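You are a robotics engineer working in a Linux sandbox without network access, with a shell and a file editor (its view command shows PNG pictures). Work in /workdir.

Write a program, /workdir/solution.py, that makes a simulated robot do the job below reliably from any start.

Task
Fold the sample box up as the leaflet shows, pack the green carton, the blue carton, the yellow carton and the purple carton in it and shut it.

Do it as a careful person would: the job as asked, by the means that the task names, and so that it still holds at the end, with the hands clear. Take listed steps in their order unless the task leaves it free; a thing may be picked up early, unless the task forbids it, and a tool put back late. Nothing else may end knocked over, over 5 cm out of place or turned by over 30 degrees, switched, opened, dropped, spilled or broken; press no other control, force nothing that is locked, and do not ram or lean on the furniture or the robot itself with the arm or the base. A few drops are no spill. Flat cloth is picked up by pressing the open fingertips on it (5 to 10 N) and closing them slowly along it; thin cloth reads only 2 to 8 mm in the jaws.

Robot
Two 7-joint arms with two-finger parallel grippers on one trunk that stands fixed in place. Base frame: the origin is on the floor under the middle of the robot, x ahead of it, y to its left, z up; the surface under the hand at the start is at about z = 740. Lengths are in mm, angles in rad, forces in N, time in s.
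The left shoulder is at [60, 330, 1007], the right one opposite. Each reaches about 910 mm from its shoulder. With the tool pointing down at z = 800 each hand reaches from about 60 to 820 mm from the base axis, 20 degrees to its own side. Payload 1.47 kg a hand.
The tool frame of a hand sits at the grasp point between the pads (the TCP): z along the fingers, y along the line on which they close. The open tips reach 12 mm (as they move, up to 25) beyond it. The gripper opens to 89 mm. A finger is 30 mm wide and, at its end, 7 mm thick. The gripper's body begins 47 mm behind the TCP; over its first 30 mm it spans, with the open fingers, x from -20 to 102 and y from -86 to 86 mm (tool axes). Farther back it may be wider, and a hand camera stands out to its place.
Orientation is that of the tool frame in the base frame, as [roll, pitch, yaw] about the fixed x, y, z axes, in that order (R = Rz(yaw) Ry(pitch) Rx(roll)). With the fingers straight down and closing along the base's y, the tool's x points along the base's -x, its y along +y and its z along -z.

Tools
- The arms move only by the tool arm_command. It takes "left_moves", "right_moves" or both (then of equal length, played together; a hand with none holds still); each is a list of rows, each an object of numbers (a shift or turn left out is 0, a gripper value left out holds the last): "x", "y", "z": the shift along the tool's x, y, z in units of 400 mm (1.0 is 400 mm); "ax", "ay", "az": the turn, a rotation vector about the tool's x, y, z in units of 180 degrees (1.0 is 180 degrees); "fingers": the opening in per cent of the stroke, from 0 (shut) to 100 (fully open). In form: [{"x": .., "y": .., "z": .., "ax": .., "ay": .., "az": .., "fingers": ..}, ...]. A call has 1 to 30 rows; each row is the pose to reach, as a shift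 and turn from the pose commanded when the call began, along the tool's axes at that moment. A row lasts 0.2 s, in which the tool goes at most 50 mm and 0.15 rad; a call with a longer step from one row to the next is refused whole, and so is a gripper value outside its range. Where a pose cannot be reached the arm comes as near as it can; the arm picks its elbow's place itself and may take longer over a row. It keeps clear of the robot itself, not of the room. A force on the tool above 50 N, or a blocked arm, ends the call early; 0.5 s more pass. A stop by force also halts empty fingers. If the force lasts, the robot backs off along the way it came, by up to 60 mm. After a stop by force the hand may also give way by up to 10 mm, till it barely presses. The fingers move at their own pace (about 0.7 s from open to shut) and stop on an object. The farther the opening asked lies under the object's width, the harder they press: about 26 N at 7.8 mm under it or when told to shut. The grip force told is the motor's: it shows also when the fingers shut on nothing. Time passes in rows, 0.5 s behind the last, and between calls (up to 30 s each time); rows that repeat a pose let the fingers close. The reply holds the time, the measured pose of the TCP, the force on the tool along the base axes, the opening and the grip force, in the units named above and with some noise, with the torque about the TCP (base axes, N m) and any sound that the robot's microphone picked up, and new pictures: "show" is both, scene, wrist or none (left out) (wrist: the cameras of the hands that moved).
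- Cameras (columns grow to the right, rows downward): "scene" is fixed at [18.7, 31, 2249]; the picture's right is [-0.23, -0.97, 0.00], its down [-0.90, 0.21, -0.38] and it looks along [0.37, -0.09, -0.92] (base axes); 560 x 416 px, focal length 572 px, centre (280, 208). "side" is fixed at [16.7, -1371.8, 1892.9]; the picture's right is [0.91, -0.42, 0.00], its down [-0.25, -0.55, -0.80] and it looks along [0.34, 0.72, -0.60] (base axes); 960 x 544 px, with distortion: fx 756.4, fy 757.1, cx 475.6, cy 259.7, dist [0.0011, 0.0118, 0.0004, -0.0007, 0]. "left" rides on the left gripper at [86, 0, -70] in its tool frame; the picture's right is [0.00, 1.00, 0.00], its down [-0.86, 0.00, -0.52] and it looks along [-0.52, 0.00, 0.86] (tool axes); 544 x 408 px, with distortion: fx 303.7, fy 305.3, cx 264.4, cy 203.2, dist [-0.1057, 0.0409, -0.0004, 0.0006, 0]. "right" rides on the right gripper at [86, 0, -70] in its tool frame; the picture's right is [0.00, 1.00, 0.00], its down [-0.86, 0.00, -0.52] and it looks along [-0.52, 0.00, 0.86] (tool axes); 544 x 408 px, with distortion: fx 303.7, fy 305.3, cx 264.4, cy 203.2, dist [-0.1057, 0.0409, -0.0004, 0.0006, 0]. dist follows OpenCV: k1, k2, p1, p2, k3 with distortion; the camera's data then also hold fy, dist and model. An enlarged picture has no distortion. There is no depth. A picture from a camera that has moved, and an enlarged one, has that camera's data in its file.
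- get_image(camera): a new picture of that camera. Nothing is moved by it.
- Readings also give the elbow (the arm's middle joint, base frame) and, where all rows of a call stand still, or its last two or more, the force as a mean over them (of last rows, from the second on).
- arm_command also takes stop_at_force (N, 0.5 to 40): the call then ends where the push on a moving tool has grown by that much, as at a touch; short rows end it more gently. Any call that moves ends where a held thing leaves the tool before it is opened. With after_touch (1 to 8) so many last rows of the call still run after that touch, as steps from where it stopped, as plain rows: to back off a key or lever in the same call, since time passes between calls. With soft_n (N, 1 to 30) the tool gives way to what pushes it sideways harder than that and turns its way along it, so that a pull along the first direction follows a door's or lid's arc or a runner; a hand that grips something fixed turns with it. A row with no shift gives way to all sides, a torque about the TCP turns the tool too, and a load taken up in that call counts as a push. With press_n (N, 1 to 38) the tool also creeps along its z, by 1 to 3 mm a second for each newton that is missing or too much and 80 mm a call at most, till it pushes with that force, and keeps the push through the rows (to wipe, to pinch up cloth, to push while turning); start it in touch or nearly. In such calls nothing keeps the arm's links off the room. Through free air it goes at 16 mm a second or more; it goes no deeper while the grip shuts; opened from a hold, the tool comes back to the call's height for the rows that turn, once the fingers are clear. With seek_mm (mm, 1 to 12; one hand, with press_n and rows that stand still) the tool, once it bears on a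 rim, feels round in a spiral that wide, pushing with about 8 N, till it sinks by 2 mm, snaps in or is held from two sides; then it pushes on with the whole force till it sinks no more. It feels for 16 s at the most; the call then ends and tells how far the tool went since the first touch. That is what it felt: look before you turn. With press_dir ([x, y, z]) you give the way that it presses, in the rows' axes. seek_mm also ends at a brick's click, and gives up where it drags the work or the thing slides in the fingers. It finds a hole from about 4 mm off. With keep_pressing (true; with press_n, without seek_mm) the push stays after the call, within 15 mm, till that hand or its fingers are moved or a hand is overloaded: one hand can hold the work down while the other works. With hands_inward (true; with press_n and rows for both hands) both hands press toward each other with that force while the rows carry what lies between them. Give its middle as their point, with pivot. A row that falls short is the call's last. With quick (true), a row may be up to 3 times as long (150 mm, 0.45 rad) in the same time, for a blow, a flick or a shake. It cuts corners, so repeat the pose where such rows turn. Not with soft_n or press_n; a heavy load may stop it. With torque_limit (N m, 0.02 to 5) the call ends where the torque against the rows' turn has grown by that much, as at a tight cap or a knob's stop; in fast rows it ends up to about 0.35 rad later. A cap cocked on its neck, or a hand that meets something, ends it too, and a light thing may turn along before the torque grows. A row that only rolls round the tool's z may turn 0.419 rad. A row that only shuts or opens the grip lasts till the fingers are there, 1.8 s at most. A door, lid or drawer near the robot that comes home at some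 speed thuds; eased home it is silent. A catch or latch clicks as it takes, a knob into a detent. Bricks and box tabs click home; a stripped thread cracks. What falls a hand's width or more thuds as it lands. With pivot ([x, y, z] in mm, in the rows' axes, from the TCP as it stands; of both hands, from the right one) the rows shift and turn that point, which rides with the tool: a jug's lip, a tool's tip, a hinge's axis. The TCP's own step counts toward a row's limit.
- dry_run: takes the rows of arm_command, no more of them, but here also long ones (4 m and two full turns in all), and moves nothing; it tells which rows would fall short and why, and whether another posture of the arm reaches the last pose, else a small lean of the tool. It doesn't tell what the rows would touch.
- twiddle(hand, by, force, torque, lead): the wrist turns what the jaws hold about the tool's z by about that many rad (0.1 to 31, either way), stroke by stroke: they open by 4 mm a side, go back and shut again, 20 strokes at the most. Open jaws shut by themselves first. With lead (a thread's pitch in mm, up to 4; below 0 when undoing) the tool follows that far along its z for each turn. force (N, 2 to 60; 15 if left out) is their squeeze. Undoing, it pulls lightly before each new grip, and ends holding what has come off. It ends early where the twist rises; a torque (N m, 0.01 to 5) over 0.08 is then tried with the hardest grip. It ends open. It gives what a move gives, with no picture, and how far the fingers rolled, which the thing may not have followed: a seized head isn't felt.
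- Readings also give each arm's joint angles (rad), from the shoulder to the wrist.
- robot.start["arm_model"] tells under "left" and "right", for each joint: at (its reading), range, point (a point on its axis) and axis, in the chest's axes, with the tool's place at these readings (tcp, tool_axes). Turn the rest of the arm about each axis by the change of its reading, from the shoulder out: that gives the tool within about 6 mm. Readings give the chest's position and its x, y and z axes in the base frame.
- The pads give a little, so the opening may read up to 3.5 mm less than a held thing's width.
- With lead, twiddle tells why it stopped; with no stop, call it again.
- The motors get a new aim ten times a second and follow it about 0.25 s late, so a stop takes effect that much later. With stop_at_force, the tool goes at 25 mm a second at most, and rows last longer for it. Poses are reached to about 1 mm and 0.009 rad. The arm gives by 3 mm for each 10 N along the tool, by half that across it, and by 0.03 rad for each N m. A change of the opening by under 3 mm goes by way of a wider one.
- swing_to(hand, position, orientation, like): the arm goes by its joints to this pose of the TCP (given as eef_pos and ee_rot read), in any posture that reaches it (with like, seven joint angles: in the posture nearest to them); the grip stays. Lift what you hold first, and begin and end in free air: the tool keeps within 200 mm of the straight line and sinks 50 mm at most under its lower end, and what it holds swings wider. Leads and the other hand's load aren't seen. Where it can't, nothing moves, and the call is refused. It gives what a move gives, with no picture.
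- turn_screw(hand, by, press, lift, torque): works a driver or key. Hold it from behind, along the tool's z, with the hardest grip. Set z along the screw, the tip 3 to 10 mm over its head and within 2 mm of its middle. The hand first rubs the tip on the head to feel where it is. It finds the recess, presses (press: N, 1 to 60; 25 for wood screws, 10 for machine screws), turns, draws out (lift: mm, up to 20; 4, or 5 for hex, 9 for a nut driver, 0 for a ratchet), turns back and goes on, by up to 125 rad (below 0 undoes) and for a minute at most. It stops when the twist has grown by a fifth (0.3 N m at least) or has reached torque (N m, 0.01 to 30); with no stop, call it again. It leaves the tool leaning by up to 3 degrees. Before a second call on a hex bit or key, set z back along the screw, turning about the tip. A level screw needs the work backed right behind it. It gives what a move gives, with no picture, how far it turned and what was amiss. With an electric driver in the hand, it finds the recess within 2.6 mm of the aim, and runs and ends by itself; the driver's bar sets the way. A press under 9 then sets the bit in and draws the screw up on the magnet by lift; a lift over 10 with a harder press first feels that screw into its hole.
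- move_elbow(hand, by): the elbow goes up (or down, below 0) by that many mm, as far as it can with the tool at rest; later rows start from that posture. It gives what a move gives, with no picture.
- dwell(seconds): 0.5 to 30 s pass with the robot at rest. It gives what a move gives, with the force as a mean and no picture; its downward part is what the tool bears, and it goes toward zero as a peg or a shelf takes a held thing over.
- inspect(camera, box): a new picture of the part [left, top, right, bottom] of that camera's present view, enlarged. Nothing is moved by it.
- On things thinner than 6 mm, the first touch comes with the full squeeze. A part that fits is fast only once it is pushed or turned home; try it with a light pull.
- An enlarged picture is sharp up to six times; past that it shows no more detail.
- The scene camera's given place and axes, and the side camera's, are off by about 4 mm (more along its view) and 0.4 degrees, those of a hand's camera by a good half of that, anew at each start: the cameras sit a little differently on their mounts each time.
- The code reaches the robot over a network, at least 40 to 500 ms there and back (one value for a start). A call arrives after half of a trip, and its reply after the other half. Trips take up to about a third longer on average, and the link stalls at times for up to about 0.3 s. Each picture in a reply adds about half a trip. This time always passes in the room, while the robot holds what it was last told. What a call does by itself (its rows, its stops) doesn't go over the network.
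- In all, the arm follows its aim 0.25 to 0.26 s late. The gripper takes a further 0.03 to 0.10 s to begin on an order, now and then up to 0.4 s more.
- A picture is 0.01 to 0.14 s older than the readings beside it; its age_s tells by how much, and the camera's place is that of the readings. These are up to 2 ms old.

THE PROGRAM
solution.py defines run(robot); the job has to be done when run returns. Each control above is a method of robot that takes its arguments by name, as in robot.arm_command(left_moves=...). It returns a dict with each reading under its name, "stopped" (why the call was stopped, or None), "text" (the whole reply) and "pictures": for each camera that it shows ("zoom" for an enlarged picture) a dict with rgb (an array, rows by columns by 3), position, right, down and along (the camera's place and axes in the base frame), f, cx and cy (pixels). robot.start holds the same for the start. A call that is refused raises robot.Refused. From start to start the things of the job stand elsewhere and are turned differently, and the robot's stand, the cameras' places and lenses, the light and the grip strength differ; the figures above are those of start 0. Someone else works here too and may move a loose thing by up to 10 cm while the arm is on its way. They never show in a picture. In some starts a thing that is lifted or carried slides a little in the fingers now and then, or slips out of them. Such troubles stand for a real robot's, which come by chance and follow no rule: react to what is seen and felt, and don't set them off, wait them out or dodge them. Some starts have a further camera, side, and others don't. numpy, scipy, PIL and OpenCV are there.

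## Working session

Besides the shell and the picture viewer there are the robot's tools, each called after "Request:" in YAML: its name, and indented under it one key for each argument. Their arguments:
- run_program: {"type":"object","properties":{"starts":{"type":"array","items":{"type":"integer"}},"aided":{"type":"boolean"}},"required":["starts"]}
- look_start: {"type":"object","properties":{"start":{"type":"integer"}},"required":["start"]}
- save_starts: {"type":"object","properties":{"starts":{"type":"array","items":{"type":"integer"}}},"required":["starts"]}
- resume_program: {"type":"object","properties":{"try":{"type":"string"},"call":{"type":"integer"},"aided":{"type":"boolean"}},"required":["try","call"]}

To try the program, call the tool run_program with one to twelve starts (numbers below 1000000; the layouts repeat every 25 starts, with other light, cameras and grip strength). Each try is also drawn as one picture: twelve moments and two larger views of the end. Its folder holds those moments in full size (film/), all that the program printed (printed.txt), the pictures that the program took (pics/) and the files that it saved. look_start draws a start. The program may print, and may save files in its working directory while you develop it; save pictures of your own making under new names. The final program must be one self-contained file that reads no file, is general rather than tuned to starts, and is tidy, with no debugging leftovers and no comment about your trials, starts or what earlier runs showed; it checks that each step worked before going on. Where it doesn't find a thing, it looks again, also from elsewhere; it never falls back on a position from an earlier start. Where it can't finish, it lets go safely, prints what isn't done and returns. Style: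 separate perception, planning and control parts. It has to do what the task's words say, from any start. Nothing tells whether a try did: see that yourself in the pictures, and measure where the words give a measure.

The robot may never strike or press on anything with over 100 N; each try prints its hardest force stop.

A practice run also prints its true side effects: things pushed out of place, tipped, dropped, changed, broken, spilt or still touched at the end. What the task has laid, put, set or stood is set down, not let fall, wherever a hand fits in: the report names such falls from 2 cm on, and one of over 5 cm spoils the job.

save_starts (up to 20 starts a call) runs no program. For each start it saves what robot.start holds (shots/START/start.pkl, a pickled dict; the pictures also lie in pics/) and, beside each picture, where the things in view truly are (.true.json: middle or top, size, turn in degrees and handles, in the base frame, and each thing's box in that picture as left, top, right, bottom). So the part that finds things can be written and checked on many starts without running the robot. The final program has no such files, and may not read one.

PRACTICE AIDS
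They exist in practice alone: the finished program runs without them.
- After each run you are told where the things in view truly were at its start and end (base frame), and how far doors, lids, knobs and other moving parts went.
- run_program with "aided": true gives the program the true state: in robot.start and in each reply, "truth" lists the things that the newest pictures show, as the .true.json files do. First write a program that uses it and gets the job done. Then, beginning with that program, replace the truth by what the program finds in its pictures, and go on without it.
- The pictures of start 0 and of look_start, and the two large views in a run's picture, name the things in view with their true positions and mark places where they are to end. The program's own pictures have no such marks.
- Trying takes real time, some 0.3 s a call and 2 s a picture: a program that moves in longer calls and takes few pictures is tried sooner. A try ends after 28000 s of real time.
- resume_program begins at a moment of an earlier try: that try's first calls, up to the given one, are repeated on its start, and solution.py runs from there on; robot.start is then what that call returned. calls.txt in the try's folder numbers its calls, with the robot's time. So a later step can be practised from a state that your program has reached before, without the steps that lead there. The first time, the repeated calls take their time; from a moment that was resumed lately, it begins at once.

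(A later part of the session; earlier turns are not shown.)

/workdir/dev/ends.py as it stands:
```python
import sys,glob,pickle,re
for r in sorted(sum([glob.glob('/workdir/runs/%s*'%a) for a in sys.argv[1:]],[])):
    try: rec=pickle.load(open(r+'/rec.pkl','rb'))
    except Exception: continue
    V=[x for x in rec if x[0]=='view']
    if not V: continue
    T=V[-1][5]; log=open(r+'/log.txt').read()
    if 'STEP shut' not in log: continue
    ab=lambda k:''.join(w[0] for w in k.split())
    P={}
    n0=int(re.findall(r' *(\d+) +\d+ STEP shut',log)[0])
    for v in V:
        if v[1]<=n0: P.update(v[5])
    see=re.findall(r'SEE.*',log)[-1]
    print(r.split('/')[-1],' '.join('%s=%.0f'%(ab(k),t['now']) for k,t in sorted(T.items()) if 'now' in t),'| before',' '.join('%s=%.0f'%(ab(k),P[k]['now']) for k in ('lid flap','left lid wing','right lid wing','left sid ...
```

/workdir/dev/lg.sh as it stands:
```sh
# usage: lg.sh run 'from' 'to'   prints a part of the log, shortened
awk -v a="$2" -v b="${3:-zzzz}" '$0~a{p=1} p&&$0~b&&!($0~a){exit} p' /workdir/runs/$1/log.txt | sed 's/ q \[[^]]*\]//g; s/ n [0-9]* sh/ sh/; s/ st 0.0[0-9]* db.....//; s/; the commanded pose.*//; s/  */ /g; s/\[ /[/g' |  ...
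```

Request:
run_program:
  starts: [27,35,36,38]
  aided: true

```text
start 27: the program ran to its end; ended at 1672 s after 686 calls; force stops 1, the hardest at 50 N; side effects: none; picture: runs/061_start27/film.png
truly, at the start (base frame, mm): sample box middle [499.0, 14.0, 742.0], turned -168.0 degrees; green carton middle [355.0, 225.0, 750.0], turned -40.0 degrees; sample box inside top [500.0, 12.0, 743.0], turned -168.0 degrees; blue carton middle [450.0, 253.0, 750.0], turned -64.0 degrees; yellow carton middle [604.0, -256.0, 750.0], turned -156.0 degrees; purple carton middle [437.0, -400.0, 750.0], turned -165.0 degrees; sample box right lid wing middle [418.0, -157.0, 742.0], turned to 0.0 degrees (shut 90.0, open 0.0); sample box inner wall middle [475.0, 130.0, 742.0], turned to 0.0 degrees (shut 90.0, open 0.0); sample box wall top middle [479.0, 110.0, 742.0], turned to 0.0 degrees (shut 90.0, open 0.0); sample box front wall middle [483.0, 89.0, 742.0], turned to -0.0 degrees (shut 90.0, open 0.0); sample box right back ear middle [394.0, -86.0, 742.0], turned to 0.0 degrees (shut 90.0, open 0.0); sample box lid flap middle [544.0, -197.0, 742.0], turned to -0.0 degrees (shut 90.0, open 0.0); sample box right front ear middle [362.0, 64.0, 742.0], turned to -0.0 degrees (shut 90.0, open 0.0); sample box lid middle [530.0, -131.0, 742.0], turned to 0.0 degrees (shut 90.0, open 0.0); sample box back wall middle [515.0, -61.0, 742.0], turned to -0.0 degrees (shut 90.0, open 0.0); sample box right side middle [378.0, -12.0, 742.0], turned to -0.0 degrees (shut 90.0, open 0.0)
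truly, at the end (base frame, mm): sample box middle [344.0, -21.0, 741.0], turned -94.0 degrees; green carton middle [374.0, 24.0, 753.0], turned -4.0 degrees; sample box inside top [345.0, -22.0, 743.0], turned -94.0 degrees; blue carton middle [325.0, 28.0, 753.0], turned -4.0 degrees; yellow carton middle [370.0, -81.0, 753.0], turned 175.0 degrees; purple carton middle [319.0, -65.0, 753.0], turned -3.0 degrees; black plug middle [414.0, -532.0, 746.0], turned 177.0 degrees; blue plug middle [451.0, -544.0, 746.0], turned 177.0 degrees; sample box right back ear middle [393.0, -111.0, 759.0], turned to 92.3 degrees (shut 90.0, open 0.0); yellow plug middle [488.0, -556.0, 746.0], turned 177.0 degrees; green plug middle [377.0, -532.0, 746.0], turned 177.0 degrees; sample box right lid wing middle [342.0, -121.0, 764.0], turned to 101.9 degrees (shut 90.0, open 0.0); sample box right side middle [337.0, -128.0, 759.0], turned to 90.2 degrees (shut 90.0, open 0.0); sample box left side middle [351.0, 85.0, 759.0], turned to 90.6 degrees (shut 90.0, open 0.0); sample box left back ear middle [405.0, 61.0, 759.0], turned to 89.2 degrees (shut 90.0, open 0.0); sample box left lid wing middle [355.0, 78.0, 764.0], turned to 98.3 degrees (shut 90.0, open 0.0)
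truly, parts that move: sample box right lid wing turns from 90 (shut) to 0 (open) degrees: 0 at the start, 0 to 171.8 on the way, 101.9 at the end; sample box inner wall turns from 90 (shut) to 0 (open) degrees: 0 at the start, 0 to 110.8 on the way, 91.7 at the end; sample box wall top turns from 90 (shut) to 0 (open) degrees: 0 at the start, 0 to 98.5 on the way, 87.1 at the end; sample box front wall turns from 90 (shut) to 0 (open) degrees: -0 at the start, -0 to 91.9 on the way, 89.1 at the end; sample box right back ear turns from 90 (shut) to 0 (open) degrees: 0 at the start, -78.9 to 172 on the way, 92.3 at the end; sample box lid flap turns from 90 (shut) to 0 (open) degrees: -0 at the start, -8.2 to 122.1 on the way, 85.3 at the end; sample box right front ear turns from 90 (shut) to 0 (open) degrees: -0 at the start, -78.9 to 170.5 on the way, 89.4 at the end; sample box lid turns from 90 (shut) to 0 (open) degrees: 0 at the start, -0.2 to 93.6 on the way, 93.6 at the end
 setback the fingers came down on something
retry lay_out  1 t 48.0
 setback forced drop
retry pack green 1 t 749.7
 setback forced drop
retry pack blue 1 t 871.3
 setback forced drop
retry pack yellow 1 t 958.7
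 setback forced drop
retry pack purple 2 t 1056.2
retry shut  1 t 1179.3
retry shut  2 t 1262.8
retry shut  3 t 1353.4
retry shut  4 t 1442.1
 setback a hand could not reach its place
retry shut  5 t 1532.2
 setback a hand could not reach its place
retry shut  6 t 1591.8
The box is folded, packed and shut.

start 35: the program ran to its end; ended at 1174 s after 494 calls; force stops 0; side effects: none; picture: runs/061_start35/film.png
truly, at the start (base frame, mm): sample box middle [545.0, -47.0, 742.0], turned -74.0 degrees; green carton middle [560.0, 207.0, 750.0], turned 161.0 degrees; sample box inside top [546.0, -46.0, 743.0], turned -74.0 degrees; blue carton middle [579.0, 323.0, 750.0], turned 61.0 degrees; yellow carton middle [533.0, -317.0, 750.0], turned -98.0 degrees; purple carton middle [627.0, -213.0, 750.0], turned 114.0 degrees; sample box right front ear middle [506.0, -187.0, 742.0], turned to -0.0 degrees (shut 90.0, open 0.0); sample box inner wall middle [432.0, -80.0, 742.0], turned to 0.0 degrees (shut 90.0, open 0.0); sample box wall top middle [451.0, -74.0, 742.0], turned to 0.0 degrees (shut 90.0, open 0.0); sample box left front ear middle [436.0, 50.0, 742.0], turned to -0.0 degrees (shut 90.0, open 0.0); sample box front wall middle [471.0, -68.0, 742.0], turned to -0.0 degrees (shut 90.0, open 0.0); sample box left side middle [510.0, 72.0, 742.0], turned to -0.0 degrees (shut 90.0, open 0.0); sample box right side middle [580.0, -166.0, 742.0], turned to -0.0 degrees (shut 90.0, open 0.0); sample box left back ear middle [583.0, 94.0, 742.0], turned to 0.0 degrees (shut 90.0, open 0.0); sample box right back ear middle [653.0, -144.0, 742.0], turned to 0.0 degrees (shut 90.0, open 0.0); sample box left lid wing middle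 [657.0, 106.0, 742.0], turned to 0.0 degrees (shut 90.0, open 0.0)
truly, at the end (base frame, mm): sample box middle [444.0, -21.0, 741.0], turned -92.0 degrees; green carton middle [473.0, 24.0, 753.0], turned 178.0 degrees; sample box inside top [446.0, -21.0, 743.0], turned -92.0 degrees; blue carton middle [425.0, 27.0, 753.0], turned 177.0 degrees; yellow carton middle [469.0, -69.0, 753.0], turned -2.0 degrees; purple carton middle [422.0, -67.0, 753.0], turned 178.0 degrees; green plug middle [477.0, -482.0, 746.0], turned 177.0 degrees; black plug middle [514.0, -482.0, 746.0], turned 177.0 degrees; blue plug middle [551.0, -494.0, 746.0], turned 177.0 degrees; red plug middle [440.0, -506.0, 746.0], turned 177.0 degrees; white plug middle [403.0, -494.0, 746.0], turned 177.0 degrees; sample box right side middle [440.0, -127.0, 759.0], turned to 90.3 degrees (shut 90.0, open 0.0); sample box right lid wing middle [445.0, -120.0, 764.0], turned to 101.7 degrees (shut 90.0, open 0.0); yellow plug middle [588.0, -506.0, 746.0], turned 177.0 degrees; sample box right back ear middle [494.0, -109.0, 759.0], turned to 95.0 degrees (shut 90.0, open 0.0); sample box left side middle [449.0, 86.0, 759.0], turned to 90.2 degrees (shut 90.0, open 0.0)
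truly, parts that move: sample box right front ear turns from 90 (shut) to 0 (open) degrees: -0 at the start, -77.4 to 170.3 on the way, 89.4 at the end; sample box inner wall turns from 90 (shut) to 0 (open) degrees: 0 at the start, -0.8 to 110.9 on the way, 90.8 at the end; sample box wall top turns from 90 (shut) to 0 (open) degrees: 0 at the start, -0.1 to 98.5 on the way, 88.1 at the end; sample box left front ear turns from 90 (shut) to 0 (open) degrees: -0 at the start, -76.8 to 171 on the way, 89.4 at the end; sample box front wall turns from 90 (shut) to 0 (open) degrees: -0 at the start, -0 to 92 on the way, 89.1 at the end; sample box left side turns from 90 (shut) to 0 (open) degrees: -0 at the start, -0 to 159.8 on the way, 90.2 at the end; sample box right side turns from 90 (shut) to 0 (open) degrees: -0 at the start, -0 to 159.9 on the way, 90.3 at the end; sample box left back ear turns from 90 (shut) to 0 (open) degrees: 0 at the start, -76.7 to 171.4 on the way, 89.2 at the end
 setback the box is not where it was
retry lay_out  1 t 116.3
 setback forced drop
retry pack green 1 t 694.8
 setback forced drop
retry pack blue 1 t 808.9
 setback forced drop
retry pack yellow 1 t 930.0
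 setback forced drop
retry pack purple 1 t 1050.7
The box is folded, packed and shut.

start 36: the program ran to its end; ended at 1379 s after 695 calls; force stops 0; side effects: yellow carton was let fall 4 cm into its place; picture: runs/061_start36/film.png
truly, at the start (base frame, mm): sample box middle [469.0, 33.0, 741.0], turned -87.0 degrees; green carton middle [609.0, 268.0, 750.0], turned 91.0 degrees; sample box inside top [471.0, 33.0, 743.0], turned -87.0 degrees; blue carton middle [501.0, 304.0, 750.0], turned -3.0 degrees; yellow carton middle [682.0, -224.0, 750.0], turned -24.0 degrees; purple carton middle [582.0, -298.0, 750.0], turned -108.0 degrees; sample box right side middle [475.0, -91.0, 741.0], turned to 0.0 degrees (shut 90.0, open 0.0); sample box right back ear middle [551.0, -87.0, 741.0], turned to 0.0 degrees (shut 90.0, open 0.0); sample box right front ear middle [398.0, -94.0, 741.0], turned to 0.0 degrees (shut 90.0, open 0.0); sample box right lid wing middle [625.0, -75.0, 741.0], turned to 0.0 degrees (shut 90.0, open 0.0); sample box left front ear middle [387.0, 153.0, 741.0], turned to 0.0 degrees (shut 90.0, open 0.0); sample box left side middle [463.0, 157.0, 741.0], turned to 0.0 degrees (shut 90.0, open 0.0); sample box back wall middle [546.0, 36.0, 741.0], turned to -0.0 degrees (shut 90.0, open 0.0); sample box left back ear middle [539.0, 160.0, 741.0], turned to 0.0 degrees (shut 90.0, open 0.0); sample box front wall middle [392.0, 29.0, 741.0], turned to -0.0 degrees (shut 90.0, open 0.0); sample box wall top middle [372.0, 28.0, 741.0], turned to -0.0 degrees (shut 90.0, open 0.0)
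truly, at the end (base frame, mm): sample box middle [387.0, -21.0, 741.0], turned -90.0 degrees; green carton middle [414.0, 27.0, 753.0], turned -180.0 degrees; sample box inside top [389.0, -21.0, 743.0], turned -90.0 degrees; blue carton middle [368.0, 27.0, 753.0], turned -180.0 degrees; yellow carton middle [414.0, -82.0, 753.0], turned 180.0 degrees; purple carton middle [369.0, -67.0, 753.0], turned 1.0 degrees; sample box right lid wing middle [450.0, -121.0, 824.0], turned to 99.6 degrees (shut 90.0, open 0.0); black plug middle [464.0, -482.0, 746.0], turned 177.0 degrees; blue plug middle [501.0, -494.0, 746.0], turned 177.0 degrees; green plug middle [427.0, -482.0, 746.0], turned 177.0 degrees; yellow plug middle [538.0, -506.0, 746.0], turned 177.0 degrees; sample box left lid wing middle [449.0, 79.0, 824.0], turned to 99.8 degrees (shut 90.0, open 0.0); red plug middle [390.0, -506.0, 746.0], turned 177.0 degrees; sample box right side middle [387.0, -127.0, 759.0], turned to 90.3 degrees (shut 90.0, open 0.0); sample box right back ear middle [442.0, -107.0, 759.0], turned to 94.2 degrees (shut 90.0, open 0.0); white plug middle [353.0, -494.0, 746.0], turned 177.0 degrees
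truly, parts that move: sample box right side turns from 90 (shut) to 0 (open) degrees: 0 at the start, 0 to 159.7 on the way, 90.3 at the end; sample box right back ear turns from 90 (shut) to 0 (open) degrees: 0 at the start, -76.6 to 169.5 on the way, 94.2 at the end; sample box right front ear turns from 90 (shut) to 0 (open) degrees: 0 at the start, -76.7 to 169.3 on the way, 89.4 at the end; sample box right lid wing turns from 90 (shut) to 0 (open) degrees: 0 at the start, 0 to 168.9 on the way, 99.6 at the end; sample box left front ear turns from 90 (shut) to 0 (open) degrees: 0 at the start, -75 to 170.5 on the way, 89.4 at the end; sample box left side turns from 90 (shut) to 0 (open) degrees: 0 at the start, 0 to 159.2 on the way, 90.5 at the end; sample box back wall turns from 90 (shut) to 0 (open) degrees: -0 at the start, -0 to 90.8 on the way, 51.9 at the end; sample box left back ear turns from 90 (shut) to 0 (open) degrees: 0 at the start, -74.9 to 171.4 on the way, 90.6 at the end
 setback stopped in row 9 (left hand): the held thing left the tool; the commanded pose is now the measured one
retry pack green 1 t 481.1
 setback forced drop
retry pack green 2 t 549.7
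 setback forced drop
retry pack blue 1 t 643.9
 setback forced drop
retry pack yellow 1 t 718.4
 setback stopped in row 13 (right hand): the held thing left the tool; the commanded pose is now the measured one
retry pack purple 1 t 750.9
 setback stopped in row 3 (right hand): the held thing left the tool; the commanded pose is now the measured one
retry pack purple 2 t 776.3
 setback forced drop
retry pack purple 3 t 840.5
retry shut  1 t 940.3
retry shut  2 t 1013.8
retry shut  3 t 1086.6
retry shut  4 t 1160.2
retry shut  5 t 1234.4
retry shut  6 t 1319.9
 setback the box is not where it was
retry shut  7 t 1349.8
 setback the box is not where it was
Could not shut the lid: the box is not where it was.
Not done: shut the lid.

start 38: the program ran to its end; ended at 978 s after 493 calls; force stops 0; side effects: none; picture: runs/061_start38/film.png
truly, at the start (base frame, mm): sample box middle [554.0, 138.0, 742.0], turned 168.0 degrees; green carton middle [495.0, 354.0, 750.0], turned 74.0 degrees; sample box inside top [554.0, 136.0, 743.0], turned 168.0 degrees; blue carton middle [394.0, 305.0, 750.0], turned -140.0 degrees; yellow carton middle [467.0, -247.0, 750.0], turned 56.0 degrees; purple carton middle [345.0, -44.0, 750.0], turned 29.0 degrees; sample box lid flap middle [509.0, -73.0, 742.0], turned to -0.0 degrees (shut 90.0, open 0.0); sample box lid middle [523.0, -7.0, 742.0], turned to 0.0 degrees (shut 90.0, open 0.0); sample box right lid wing middle [410.0, 15.0, 742.0], turned to 0.0 degrees (shut 90.0, open 0.0); sample box back wall middle [538.0, 63.0, 742.0], turned to -0.0 degrees (shut 90.0, open 0.0); sample box right back ear middle [417.0, 90.0, 742.0], turned to 0.0 degrees (shut 90.0, open 0.0); sample box left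 lid wing middle [634.0, -34.0, 742.0], turned to 0.0 degrees (shut 90.0, open 0.0); sample box right side middle [433.0, 164.0, 742.0], turned to -0.0 degrees (shut 90.0, open 0.0); sample box left back ear middle [659.0, 37.0, 742.0], turned to 0.0 degrees (shut 90.0, open 0.0); sample box right front ear middle [449.0, 239.0, 742.0], turned to -0.0 degrees (shut 90.0, open 0.0); sample box left side middle [676.0, 112.0, 742.0], turned to -0.0 degrees (shut 90.0, open 0.0)
truly, at the end (base frame, mm): sample box middle [398.0, -17.0, 741.0], turned -93.0 degrees; green carton middle [428.0, 28.0, 753.0], turned -4.0 degrees; sample box inside top [400.0, -17.0, 743.0], turned -93.0 degrees; blue carton middle [383.0, 34.0, 753.0], turned 177.0 degrees; yellow carton middle [421.0, -65.0, 753.0], turned -3.0 degrees; purple carton middle [378.0, -62.0, 753.0], turned -3.0 degrees; black plug middle [464.0, -482.0, 746.0], turned 177.0 degrees; green plug middle [427.0, -482.0, 746.0], turned 177.0 degrees; blue plug middle [501.0, -494.0, 746.0], turned 177.0 degrees; yellow plug middle [538.0, -506.0, 746.0], turned 177.0 degrees; red plug middle [390.0, -506.0, 746.0], turned 177.0 degrees; white plug middle [353.0, -494.0, 746.0], turned 177.0 degrees; sample box right back ear middle [449.0, -106.0, 759.0], turned to 90.3 degrees (shut 90.0, open 0.0); sample box right lid wing middle [397.0, -117.0, 765.0], turned to 99.6 degrees (shut 90.0, open 0.0); sample box right side middle [392.0, -123.0, 759.0], turned to 90.2 degrees (shut 90.0, open 0.0); sample box left side middle [404.0, 90.0, 759.0], turned to 90.0 degrees (shut 90.0, open 0.0)
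truly, parts that move: sample box lid flap turns from 90 (shut) to 0 (open) degrees: -0 at the start, -11.7 to 111.9 on the way, 85.6 at the end; sample box lid turns from 90 (shut) to 0 (open) degrees: 0 at the start, -0.2 to 93.2 on the way, 93.2 at the end; sample box right lid wing turns from 90 (shut) to 0 (open) degrees: 0 at the start, 0 to 168.9 on the way, 99.6 at the end; sample box back wall turns from 90 (shut) to 0 (open) degrees: -0 at the start, -0 to 90.7 on the way, 86.3 at the end; sample box right back ear turns from 90 (shut) to 0 (open) degrees: 0 at the start, -76.2 to 169.8 on the way, 90.3 at the end; sample box left lid wing turns from 90 (shut) to 0 (open) degrees: 0 at the start, 0 to 172 on the way, 101.4 at the end; sample box right side turns from 90 (shut) to 0 (open) degrees: -0 at the start, -0 to 159.6 on the way, 90.2 at the end; sample box left back ear turns from 90 (shut) to 0 (open) degrees: 0 at the start, -77.5 to 169.8 on the way, 89.2 at the end
 setback forced drop
retry pack green 1 t 581.2
 setback forced drop
retry pack blue 1 t 674.7
 setback forced drop
retry pack yellow 1 t 773.8
 setback forced drop
retry pack purple 1 t 871.6
The box is folded, packed and shut.
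```

```bash
cd /workdir; W=170 sh dev/lg.sh 061_start36 'STEP pack yellow 0' 'STEP shut  1' | grep -v '\. .*travel\|route' | cut -c1-170 | head -120
```

```text
 328 676 STEP pack yellow 0
 329 680 . take_up/retire L tip [-358.3 70.8 185.6] F [1.8 0.3 0.1] w 88.8 g 0
 331 685 SHOWS yellow True ('681 -225 156', array([-0.6, -1. , 0.2]), (750.0, 0))
 331 685 PICK yellow right 70.0 ('682 -225 156', array([-0. , -0.8, -0.2]), (750.0, 0))
 334 691 . _pick/pick R tip [195. 279.9 7. ] F [-0.1 -0. 0.2] w 69.8 g 27
 335 692 . _pick/pick R tip [193.8 280.5 53.6] F [-0.2 -0.3 -0.9] w 69.8 g 28
 338 700 SEE ok at 405 -25 -90.9 moved [-0. 0. 0.1] err [-0.5 -0.2 0.2] sh 0.93 iw=86/90 bw=7/11 lid=16/?
 339 704 . put_in/retire L tip [-357.5 72.4 188.5] F [0.5 0.1 -1.2] w 88.8 g 0
 340 706 DROP yellow 70
 341 707 . put_in/_carry R tip [69.4 24.4 60.1] F [0. -0.6 1. ] w 88.6 g 0
 342 708 . put_in/_carry R tip [70.5 22.6 129.5] F [0.3 -0.1 0.2] w 88.6 g 0
 343 708 LANDED [68.8 25.2 13. ] 179.0 0
 343 708 SETBACK forced drop
 344 709 . back_off L tip [-356.8 72.2 188.8] F [0.9 -0.7 -0.1] w 88.8 g 0
 345 709 . back_off L tip [-356.8 72.2 188.7] F [-0.4 0.5 -0.4] w 88.8 g 0
 346 710 . back_off R tip [69.6 23.4 130.3] F [1.3 0.3 -0.1] w 88.6 g 0
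 347 711 . back_off R tip [69.6 23.4 130.2] F [0.6 0. 0.2] w 88.6 g 0
 348 713 . back_off/retire R tip [308.6 82.4 186.6] F [-0.7 0.4 -0.1] w 88.6 g 0
 354 718 FIND yellow ('430 -93 0', array([1.2, 1. , 1. ]), (753.0, 0))
 354 718 FIND purple ('582 -298 73', array([-0.1, 0.4, 0.6]), (750.0, 0))
 354 718 STEP pack yellow 1
 355 723 . sight/retire L tip [-353.1 73.1 187.3] F [-0.5 0.4 -0.2] w 88.8 g 0
 357 725 SEE ok at 405 -24 -91.1 moved [-0.2 0.7 -0.2] err [-1. -0.3 -0.1] sh 0.87 iw=86/90 bw=7/11 lid=13/14
 357 725 SHOWS green True ('433 22 -1', array([0.6, -0.6, -0.1]), (753.0, 0))
 357 725 SHOWS blue True ('387 23 -1', array([-2.4, 0.3, -0.1]), (753.0, 0))
 357 725 SHOWS yellow True ('431 -72 -1', array([1.7, 22.4, -0.1]), (753.0, 0))
 357 725 STEP pack purple 0
 359 730 SHOWS purple True ('582 -298 73', array([-0.1, 0.4, 0.6]), (750.0, 0))
 359 730 PICK purple right 70.0 ('582 -298 71', array([-0.2, 0.3, -0.5]), (750.0, 0))
 362 735 . _pick/pick R tip [270.5 182.9 6.5] F [0.4 -0.2 0.5] w 70.2 g 28
 363 737 . _pick/pick R tip [269.9 182.1 53.1] F [-0.1 -0. -0.7] w 70.2 g 28
 364 740 ! stopped in row 13 (right hand): the held thing left the tool
 364 740 SETBACK stopped in row 13 (right hand): the held thing left the tool
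 365 741 . back_off L tip [-352.8 71.8 187.5] F [-0.1 -0.4 0.2] w 88.8 g 0
 366 742 . back_off L tip [-352.8 71.8 187.5] F [-0.7 0.4 0.1] w 88.8 g 0
 367 743 . back_off R tip [209.8 0.5 52.5] F [-0.6 -0. 0.2] w 73.4 g 0
 368 744 . back_off R tip [209.9 0.4 97.3] F [0.2 0.2 0.3] w 73.4 g 0
 369 746 . back_off/retire R tip [305.8 86.5 188.2] F [0.3 -0.1 -0.3] w 88.3 g 0
 375 751 FIND purple ('437 -248 14', array([-1.1, -0. , 1.1]), (750.0, 0))
 375 751 STEP pack purple 1
 376 754 . take_up/retire L tip [-356.3 72.6 187.8] F [0. -0.6 0.3] w 88.8 g 0
 378 757 SHOWS purple True ('437 -248 14', array([-1.1, -0. , 1.1]), (750.0, 0))
 378 757 PICK purple right 70.0 ('436 -247 13', array([-1.6, 0.7, 0.3]), (750.0, 0))
 381 763 . _pick/pick R tip [223.1 36.2 7.1] F [-0.5 -0.2 0.1] w 70.1 g 28
 382 764 . _pick/pick R tip [223.2 37.4 50.7] F [0.1 -0.6 0.1] w 68.4 g 2
 383 766 ! stopped in row 3 (right hand): the held thing left the tool
 383 766 SETBACK stopped in row 3 (right hand): the held thing left the tool
 384 766 . back_off L tip [-355.8 72.6 188.2] F [-1. -0. 0.] w 88.8 g 0
 385 767 . back_off L tip [-355.8 72.6 188.2] F [0.8 0.1 0.1] w 88.8 g 0
 386 768 . back_off R tip [221.6 30.9 52.3] F [-0.4 0.1 -0.5] w 74.6 g 0
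 387 770 . back_off R tip [222.4 31.7 97.9] F [0.8 0.3 -0.5] w 74.6 g 0
 388 772 . back_off/retire R tip [305.8 86.1 189.8] F [0. -0.8 0.7] w 88.5 g 0
 394 776 FIND purple ('439 -247 14', array([-0.8, 0.4, 1. ]), (750.0, 0))
 394 776 STEP pack purple 2
 395 779 . take_up/retire L tip [-356. 71.7 191.1] F [0.4 0. -0.4] w 88.8 g 0
 397 782 SHOWS purple True ('439 -247 14', array([-0.8, 0.4, 1. ]), (750.0, 0))
 397 782 PICK purple right 70.0 ('439 -246 13', array([-1.3, 0.6, 0. ]), (750.0, 0))
 400 788 . _pick/pick R tip [221.1 39.1 6.6] F [-0.2 -0.5 -0.5] w 70.2 g 28
 401 789 . _pick/pick R tip [221.2 38.3 50.9] F [0.7 0.5 -0.5] w 70.2 g 28
 404 794 SEE ok at 405 -25 -90.9 moved [-0.1 -0.6 0.2] err [-0.7 -0.4 0.2] sh 0.94 iw=86/90 bw=7/11 lid=16/?
 405 797 . put_in/retire L tip [-355.4 74.7 187.3] F [0.7 -0.3 0.1] w 88.8 g 0
 406 799 DROP purple 100
 407 800 . put_in/_carry R tip [99. -11.1 58.4] F [-1.2 -0.3 -1.3] w 88.5 g 0
 408 801 . put_in/_carry R tip [99.8 -11.9 132. ] F [-0.1 -0.1 1.1] w 88.5 g 0
 409 801 LANDED [95.5 -10.1 44. ] 177.0 17
 409 801 SETBACK forced drop
 410 802 . back_off L tip [-355. 75. 187.7] F [0. -1.1 -0.2] w 88.8 g 0
 411 803 . back_off L tip [-355. 75. 187.6] F [-0.3 -0.5 -0.4] w 88.8 g 0
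 412 804 . back_off R tip [99.7 -11.5 132.4] F [-0.6 -0. 0. ] w 88.5 g 0
 413 804 . back_off R tip [99.7 -11.5 132.4] F [-0.4 0.1 0.5] w 88.5 g 0
 414 807 . back_off/retire R tip [304.9 86.5 188.4] F [-0.9 0.9 -0.5] w 88.5 g 0
 420 812 FIND purple ('379 -120 160', array([-13.8, 0. , -17. ]), (784.0, 17))
 421 817 . look_round/retire L tip [-355. 77.6 187.9] F [0. -0.4 0.9] w 88.8 g 0 R tip [302.4 87.6 187.5] F [-0.7 -0.5 -1.1] w 88.5 g 0
 424 824 . look_round/lay_flat R tip [114.8 -16.3 40.9] F [0.7 -0.3 -0.4] w 40.0 g 22
 426 832 . look_round/lay_flat R tip [169.3 41.1 9.1] F [-0.3 -0.4 0.6] w 40.0 g 28
 426 832 ! stopped in row 18 (right hand): the force on the tool changed by as much as was asked
 427 834 . look_round/lay_flat R tip [169.4 37.3 14.5] F [-0.1 -0.1 -0.4] w 74.2 g 0
 428 835 . look_round/lay_flat R tip [171. 37.8 119.8] F [0.7 -0.2 -0.1] w 74.2 g 0
 434 840 FIND purple ('462 -195 90', array([-0.3, -0.2, -0.5]), (750.0, 0))
 434 840 STEP pack purple 3
 435 844 . take_up/retire L tip [-356.9 76.3 189.9] F [-0.8 -0.2 -0.2] w 88.8 g 0
 437 848 SHOWS purple True ('462 -195 90', array([-0.3, -0.2, -0.5]), (750.0, 0))
 437 848 PICK purple right 70.0 ('461 -195 90', array([-0.6, -0.3, 0. ]), (750.0, 0))
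 440 853 . _pick/pick R tip [169.8 60. 8.2] F [0.7 0.2 2.5] w 70.0 g 28
 441 854 . _pick/pick R tip [169.9 58.8 52.5] F [-0. 0.9 -0.9] w 70.0 g 27
 444 861 SEE ok at 405 -25 -90.9 moved [0.2 -0.2 -0. ] err [-0.5 -0.2 0.2] sh 0.94 iw=86/90 bw=6/11 lid=18/?
 445 864 . put_in/retire L tip [-356.9 74.7 186.4] F [0. -0.7 0.3] w 88.8 g 0
 447 866 GLANCE mat 957 card 59498 ratio 0.016
 448 870 . put_in/put R tip [46.8 -18.1 11. ] F [0.5 -0.3 0.8] w 70.0 g 27
 448 870 ! stopped in row 12 (right hand): the force on the tool changed by as much as was asked
 449 871 . put_in/put R tip [46.8 -18.2 12.9] F [0.3 1.1 -0.9] w 76.4 g 0
 450 872 . put_in/put R tip [47. -18.6 58.4] F [-0.2 0.7 -0.3] w 76.4 g 0
 452 874 SEE ok at 405 -24 -91.1 moved [-0.3 0.5 -0.2] err [-0.8 -0.5 -0.1] sh 0.87 iw=86/91 bw=7/11 lid=13/14
 452 874 SHOWS green True ('432 22 -1', array([0.4, -0.8, -0.1]), (753.0, 0))
 452 874 SHOWS blue True ('386 23 -1', array([-2.6, 0.1, -0.1]), (753.0, 0))
 452 874 SHOWS yellow True ('431 -72 -1', array([1.6, 22.2, -0.1]), (753.0, 0))
 452 874 SHOWS purple True ('385 -71 -1', array([-3.4, 0.1, -0.1]), (753.0, 0))
 452 874 STEP shut 0
 453 878 . shut/retire R tip [306.2 85.9 189.9] F [-0.2 0.4 0.5] w 88.7 g 0
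 456 886 GLANCE mat 360 card 13922 ratio 0.026
 457 890 . shut/swing_over L tip [-15.2 -78.8 22.2] F [-0.1 -1.9 -1. ] w 0.0 g 23 R tip [21.9 150. 30.2] F [1.2 3.1 1.6] w 80.4 g 2
 458 892 . shut/swing_over R tip [21.2 26.5 123.4] F [-0. 0.5 0. ] w 79.8 g 1
 459 895 . shut/swing_over R tip [20.8 -44.5 100. ] F [-1.5 -0.5 1.4] w 62.4 g 0
 460 897 . shut/swing_over R tip [21.7 -61.1 73.3] F [1.1 1. 1.1] w 62.4 g 1
 461 904 . shut/back_up L tip [-76.3 108.7 77.3] F [0.5 -0.8 1. ] w 0.0 g 23
 462 906 . shut/back_up L tip [34. 86.5 16.6] F [0.5 -0.1 -0.4] w 0.0 g 23
 463 907 . shut/back_up L tip [34.2 75.8 12.5] F [-0.6 0.2 0.3] w 0.0 g 22
 464 909 . shut/tuck R tip [21.1 -41.8 67.3] F [-0.2 -0. 1.9] w 37.6 g 0
 465 912 . shut/tuck L tip [32.8 77.1 11.8] F [0.7 6.1 -0.1] w 0.0 g 22 R tip [21.2 -26.8 60.3] F [-1.2 -6.8 2.9] w 38.7 g 3
 466 913 . shut/tuck L tip [32.5 77.5 11.8] F [0.3 6.4 -0.3] w 0.0 g 22 R tip [21. -23.6 59.8] F [0.2 -7.1 3.1] w 38.7 g 4
 467 914 . shut/tuck (l F [-0.3 5.8 0. ]) R tip [20.4 -22. 53.1] F [4.1 -5.4 12.6] w 39.7 g 4
 468 916 . shut/tuck L tip [32.3 76.3 11.7] F [-0.6 4.2 -0.7] w 0.0 g 22 R tip [20.4 -20.3 54.4] F [4.2 -1.8 16.2] w 41.0 g 9
 469 920 . tuck/wait dwell (l F [-1.6 2.6 0.6]) (r F [3.3 -1.2 12.7])
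 470 922 . shut/tuck R tip [21.1 -24.4 62.9] F [1. -2.5 1.7] w 37.4 g 1
 470 922 ! stopped in row 5 (right hand): the held thing left the tool
 471 923 . shut/tuck L tip [33.6 74.9 13.2] F [-0.3 4.8 0.4] w 0.0 g 22 (r F [0.5 -4. 2.3])
 472 924 . shut/tuck (l F [0.5 4.3 -0.5]) R tip [21.4 -24.1 69.4] F [-0.1 -3.5 1.6] w 37.4 g 2
 473 927 . shut/tuck L tip [-197. 73.9 162.6] F [0.8 0.1 -0.3] w 0.0 g 22
 474 930 . shut/retire L tip [-357.2 73.9 188.6] F [0.4 -0.5 -0.3] w 88.7 g 0
 476 933 SEE ok at 403 -25 -91.5 moved [-1.5 -0.5 -0.4] err [-0.4 -0. -0.3] sh 0.89 iw=86/91 bw=51/52 lid=44/42 fl=49/70
```

```bash
cd /workdir; grep -E 'DROP|LANDED|lay_flat|FIND|SHOWS|PICK|STEP (pack|shut)|SETBACK' runs/061_start27/log.txt | grep -v 'FIND' | sed 's/ q \[[^]]*\]//g; s/  */ /g' | cut -c1-170 | tail -75
```

```text
 27 58 PICK green left 70.0 ('314 195 139', array([ 0.8, 0.5, -0.2]), (750.0, 0))
 38 83 SHOWS yellow True ('604 -257 20', array([ 0.3, -1.2, -4.3]), (750.0, 0))
 38 83 PICK yellow right 70.0 ('602 -259 24', array([-1.7, -2.7, -0.4]), (750.0, 0))
 246 647 STEP pack green 0
 255 671 SHOWS green True ('310 230 90', array([ 0., -1., -1.]), (750.0, 0))
 255 671 PICK green left 70.0 ('311 232 91', array([ 0.9, 1.3, -0.1]), (750.0, 0))
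 264 693 DROP green -112
 267 696 LANDED [-118.7 11.7 34. ] 179.0 51
 267 696 SETBACK forced drop
 282 727 . lay_flat/travel L tip [-106.3 10.5 84. ] F [-0.3 -0.7 -0.5] w 74.6 g 0
 283 730 . lay_flat/travel L tip [-106.4 12.2 49.1] F [ 0.3 -0.7 0.5] w 74.6 g 0
 284 731 . look_round/lay_flat L tip [-105.4 11.3 41.3] F [ 0.8 -0.2 0.7] w 40.1 g 22
 285 735 . lay_flat/travel L tip [-170.5 37.3 74.6] F [-0.4 0.1 -0.9] w 40.1 g 22
 286 739 . look_round/lay_flat L tip [-169.7 41.5 18.2] F [ 1. -1.1 0.6] w 40.1 g 22
 287 741 . look_round/lay_flat L tip [-170.9 37.5 23.5] F [0.9 0. 0. ] w 74.1 g 0
 288 743 . look_round/lay_flat L tip [-170.6 38.5 119.3] F [0.2 0.2 0.1] w 74.1 g 0
 294 750 STEP pack green 1
 297 759 SHOWS green True ('428 150 87', array([0.2, 0.7, 0.1]), (750.0, 0))
 297 759 PICK green left 70.0 ('429 150 88', array([0.7, 1.1, 0.7]), (750.0, 0))
 312 790 SHOWS green True ('397 21 -1', array([-0.6, -0.7, 0. ]), (753.0, 0))
 312 790 STEP pack blue 0
 314 796 SHOWS blue True ('450 254 117', array([-0.3, 0.5, 0.5]), (750.0, 0))
 314 796 PICK blue left 70.0 ('450 254 117', array([0.1, 1.2, 0.5]), (750.0, 0))
 323 819 DROP blue -135
 326 822 LANDED [-139.7 -7.1 28. ] 179.0 33
 326 822 SETBACK forced drop
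 339 848 . lay_flat/travel L tip [-124.4 -4.7 83.4] F [ 0.4 0.4 -0.6] w 74.5 g 0
 340 851 . lay_flat/travel L tip [-125.5 -7.8 47. ] F [ 0.7 -0.7 -1.2] w 74.5 g 0
 341 852 . look_round/lay_flat L tip [-122.9 -7.2 40.6] F [0.2 0.2 0.5] w 39.9 g 23
 342 856 . lay_flat/travel L tip [-168.1 38.8 75.5] F [ 0.2 0.4 -1. ] w 39.9 g 23
 343 861 . look_round/lay_flat L tip [-170.5 40.1 13.7] F [-0.7 -0.2 1.3] w 39.9 g 23
 344 862 . look_round/lay_flat L tip [-170.5 36.2 19.2] F [-0.3 -0.9 0.2] w 74.5 g 0
 345 864 . look_round/lay_flat L tip [-170.4 37.6 120.3] F [-0.4 -0.5 0.4] w 74.5 g 0
 351 871 STEP pack blue 1
 354 881 SHOWS blue True ('432 146 89', array([ 0. , 0.9, -0.4]), (750.0, 0))
 354 881 PICK blue left 70.0 ('432 147 89', array([0.5, 1.6, 0. ]), (750.0, 0))
 369 913 SHOWS green True ('398 20 -1', array([-0.4, 0.3, 0.2]), (753.0, 0))
 369 913 SHOWS blue True ('352 21 -1', array([ 0.6, -0. , 0.2]), (753.0, 0))
 369 913 STEP pack yellow 0
 372 919 SHOWS yellow True ('613 -260 -1', array([ 0.7, 0.9, -0.7]), (750.0, 0))
 372 919 PICK yellow right 70.0 ('611 -259 -0', array([-0.9, 1.7, -0.4]), (750.0, 0))
 381 941 DROP yellow 70
 384 944 LANDED [69. 27.8 13. ] 179.0 0
 384 944 SETBACK forced drop
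 395 959 STEP pack yellow 1
 398 967 SHOWS green True ('397 21 -1', array([-0.8, 1. , 0.1]), (753.0, 0))
 398 967 SHOWS blue True ('351 22 -1', array([0.2, 0.7, 0.1]), (753.0, 0))
 398 967 SHOWS yellow True ('396 -73 -1', array([-1.3, 22. , 0.1]), (753.0, 0))
 398 967 STEP pack purple 0
 400 972 SHOWS purple True ('438 -399 17', array([0.5, 1.4, 1.8]), (750.0, 0))
 400 972 PICK purple right 70.0 ('436 -399 15', array([-1.3, 1. , 0.2]), (750.0, 0))
 409 994 DROP purple 100
 412 996 LANDED [ 98.1 -11.7 45. ] 179.0 18
 412 996 SETBACK forced drop
 425 1022 . lay_flat/travel R tip [117. -14.1 80. ] F [-0.1 -0.3 -0.4] w 74.1 g 0
 426 1024 . lay_flat/travel R tip [116.8 -14.5 49.2] F [ 0.4 -0.7 0.3] w 74.1 g 0
 427 1026 . look_round/lay_flat R tip [116.3 -15.2 42. ] F [-0.9 -0.1 -0.2] w 39.9 g 22
 428 1032 . lay_flat/travel R tip [171.6 38.1 73.9] F [-0. 0.3 -1.1] w 39.9 g 23
 429 1036 . look_round/lay_flat R tip [168.1 42.6 9. ] F [ 0.1 0.9 -1.5] w 39.9 g 22
 442 1056 STEP pack purple 2
 445 1066 SHOWS purple True ('426 -195 90', array([-0.1, -0. , 0.6]), (750.0, 0))
 445 1066 PICK purple right 70.0 ('425 -195 90', array([-1.4, -0.5, 0.9]), (750.0, 0))
 460 1099 SHOWS green True ('397 21 -1', array([-1.2, 1.2, 0.2]), (753.0, 0))
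 460 1099 SHOWS blue True ('351 22 -1', array([-0.2, 0.9, 0.2]), (753.0, 0))
 460 1099 SHOWS yellow True ('395 -73 -1', array([-1.6, 23.2, 0.2]), (753.0, 0))
 460 1099 SHOWS purple True ('349 -72 -1', array([-0.6, -0.1, 0.2]), (753.0, 0))
 460 1099 STEP shut 0
 489 1179 STEP shut 1
 524 1263 STEP shut 2
 560 1353 STEP shut 3
 596 1442 STEP shut 4
 619 1506 SETBACK a hand could not reach its place
 634 1532 STEP shut 5
 647 1574 SETBACK a hand could not reach its place
 658 1592 STEP shut 6
```

```bash
cd /workdir; W=200 sh dev/lg.sh 057_start27 'STEP shut 0' | head -60; python3 dev/ends.py 056 057 061
```

```text
056_start13 bw=86 fw=89 iw=86 l=93 lf=86 rbe=92 rfe=89 rlw=101 rs=92 wt=93 | before lf=45 llw=100 rlw=101 ls=90 rs=92 bw=10 l=14 iw=86 fw=89 | ['bw=86/86 lid=93/93']
056_start14 bw=86 fw=89 iw=86 l=93 lf=86 rbe=90 rfe=89 rlw=102 rs=91 wt=93 | before lf=45 llw=102 rlw=102 ls=90 rs=91 bw=11 l=14 iw=86 fw=89 | ['bw=87/86 lid=92/93']
056_start15 bw=86 fw=89 iw=91 l=94 lf=85 rbe=91 rfe=89 rlw=102 rs=90 wt=87 | before lf=45 llw=101 rlw=102 ls=90 rs=90 bw=14 l=0 iw=91 fw=89 | ['bw=87/86 lid=91/94']
056_start23 bw=86 fw=89 iw=89 l=93 lf=86 rbe=91 rfe=89 rlw=100 rs=91 wt=90 | before lf=47 llw=100 rlw=100 ls=91 rs=91 bw=11 l=13 iw=89 fw=89 | ['bw=86/86 lid=93/93']
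056_start3 bw=86 fw=89 iw=87 l=94 lf=85 rbe=90 rfe=89 rlw=100 rs=90 wt=92 | before lf=46 llw=102 rlw=100 ls=90 rs=90 bw=11 l=15 iw=87 fw=89 | ['bw=84/86 lid=95/94']
056_start30 bw=86 fw=89 iw=95 l=95 lf=84 rbe=91 rfe=89 rlw=97 rs=90 wt=84 | before lf=46 llw=98 rlw=97 ls=91 rs=90 bw=11 l=14 iw=95 fw=89 | ['bw=86/86 lid=93/95']
056_start34 bw=86 fw=89 iw=86 l=94 lf=85 rbe=90 rfe=89 rlw=99 rs=91 wt=93 | before lf=46 llw=100 rlw=99 ls=91 rs=91 bw=11 l=16 iw=86 fw=89 | ['bw=87/86 lid=93/94']
056_start43 bw=86 fw=89 iw=90 l=92 lf=87 rbe=91 rfe=89 rlw=102 rs=90 wt=89 | before lf=46 llw=101 rlw=102 ls=90 rs=90 bw=11 l=16 iw=90 fw=89 | ['bw=85/86 lid=93/92']
056_start49 bw=86 fw=89 iw=92 l=94 lf=85 rbe=92 rfe=89 rlw=99 rs=90 wt=87 | before lf=45 llw=100 rlw=99 ls=90 rs=90 bw=10 l=14 iw=92 fw=89 | ['bw=87/86 lid=90/94']
057_start17 bw=86 fw=89 iw=90 l=94 lf=85 rbe=91 rfe=89 rlw=101 rs=91 wt=88 | before lf=45 llw=98 rlw=101 ls=90 rs=91 bw=10 l=13 iw=90 fw=89 | ['bw=87/86 lid=93/94']
057_start22 bw=86 fw=89 iw=90 l=94 lf=85 rbe=91 rfe=89 rlw=100 rs=91 wt=89 | before lf=45 llw=102 rlw=100 ls=90 rs=91 bw=11 l=14 iw=90 fw=89 | ['bw=85/86 lid=94/94']
057_start25 bw=86 fw=89 iw=91 l=95 lf=84 rbe=90 rfe=89 rlw=100 rs=90 wt=88 | before lf=47 llw=98 rlw=100 ls=90 rs=90 bw=11 l=14 iw=91 fw=89 | ['bw=86/86 lid=93/95']
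057_start26 bw=86 fw=89 iw=90 l=94 lf=85 rbe=92 rfe=89 rlw=102 rs=92 wt=88 | before lf=44 llw=97 rlw=102 ls=90 rs=92 bw=10 l=15 iw=90 fw=89 | ['bw=87/86 lid=92/94']
057_start27 bw=86 fw=89 iw=86 l=87 lf=88 rbe=91 rfe=89 rlw=98 rs=92 wt=92 | before lf=48 llw=102 rlw=98 ls=90 rs=91 bw=10 l=15 iw=86 fw=89 | ['bw=86/86 lid=89/87']
057_start29 bw=86 fw=89 iw=92 l=94 lf=85 rbe=92 rfe=89 rlw=102 rs=90 wt=86 | before lf=46 llw=101 rlw=102 ls=91 rs=90 bw=11 l=14 iw=92 fw=89 | ['bw=87/86 lid=93/94']
057_start31 bw=86 fw=89 iw=90 l=94 lf=85 rbe=92 rfe=89 rlw=97 rs=90 wt=89 | before lf=46 llw=100 rlw=97 ls=90 rs=90 bw=10 l=15 iw=90 fw=89 | ['bw=85/86 lid=94/94']
057_start32 bw=86 fw=89 iw=93 l=91 lf=87 rbe=92 rfe=89 rlw=101 rs=90 wt=86 | before lf=46 llw=99 rlw=101 ls=90 rs=90 bw=10 l=14 iw=93 fw=89 | ['bw=87/86 lid=90/91']
057_start33 bw=86 fw=89 iw=89 l=93 lf=86 rbe=92 rfe=89 rlw=100 rs=90 wt=90 | before lf=48 llw=100 rlw=100 ls=90 rs=90 bw=10 l=15 iw=89 fw=89 | ['bw=85/86 lid=94/93']
057_start35 bw=86 fw=89 iw=88 l=94 lf=85 rbe=94 rfe=89 rlw=102 rs=92 wt=90 | before lf=47 llw=98 rlw=102 ls=91 rs=92 bw=14 l=-0 iw=88 fw=89 | ['bw=85/86 lid=94/94']
057_start36 bw=86 fw=89 iw=90 l=94 lf=85 rbe=91 rfe=89 rlw=100 rs=91 wt=88 | before lf=46 llw=98 rlw=100 ls=90 rs=91 bw=14 l=-0 iw=90 fw=89 | ['bw=85/86 lid=94/94']
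057_start44 bw=86 fw=89 iw=94 l=94 lf=85 rbe=93 rfe=89 rlw=100 rs=90 wt=85 | before lf=47 llw=102 rlw=100 ls=91 rs=90 bw=15 l=0 iw=94 fw=89 | ['bw=86/86 lid=94/94']
061_start27 bw=86 fw=89 iw=92 l=94 lf=85 rbe=92 rfe=89 rlw=102 rs=90 wt=87 | before lf=48 llw=101 rlw=102 ls=91 rs=90 bw=11 l=13 iw=92 fw=89 | ['bw=87/86 lid=92/94']
061_start35 bw=86 fw=89 iw=91 l=94 lf=85 rbe=95 rfe=89 rlw=102 rs=90 wt=88 | before lf=49 llw=102 rlw=102 ls=90 rs=90 bw=10 l=14 iw=91 fw=89 | ['bw=86/86 lid=93/94']
061_start36 fw=89 iw=92 lfe=89 ls=90 l=44 lf=72 rfe=89 rlw=100 rs=90 wt=87 | before lf=46 llw=101 rlw=100 ls=91 rs=90 bw=11 l=14 iw=91 fw=89 | ['bw=88/52 lid=66/44']
061_start38 bw=86 fw=89 iw=89 l=93 lf=86 rbe=90 rfe=89 rlw=100 rs=90 wt=90 | before lf=46 llw=102 rlw=100 ls=90 rs=90 bw=10 l=17 iw=89 fw=89 | ['bw=85/86 lid=95/93']
```

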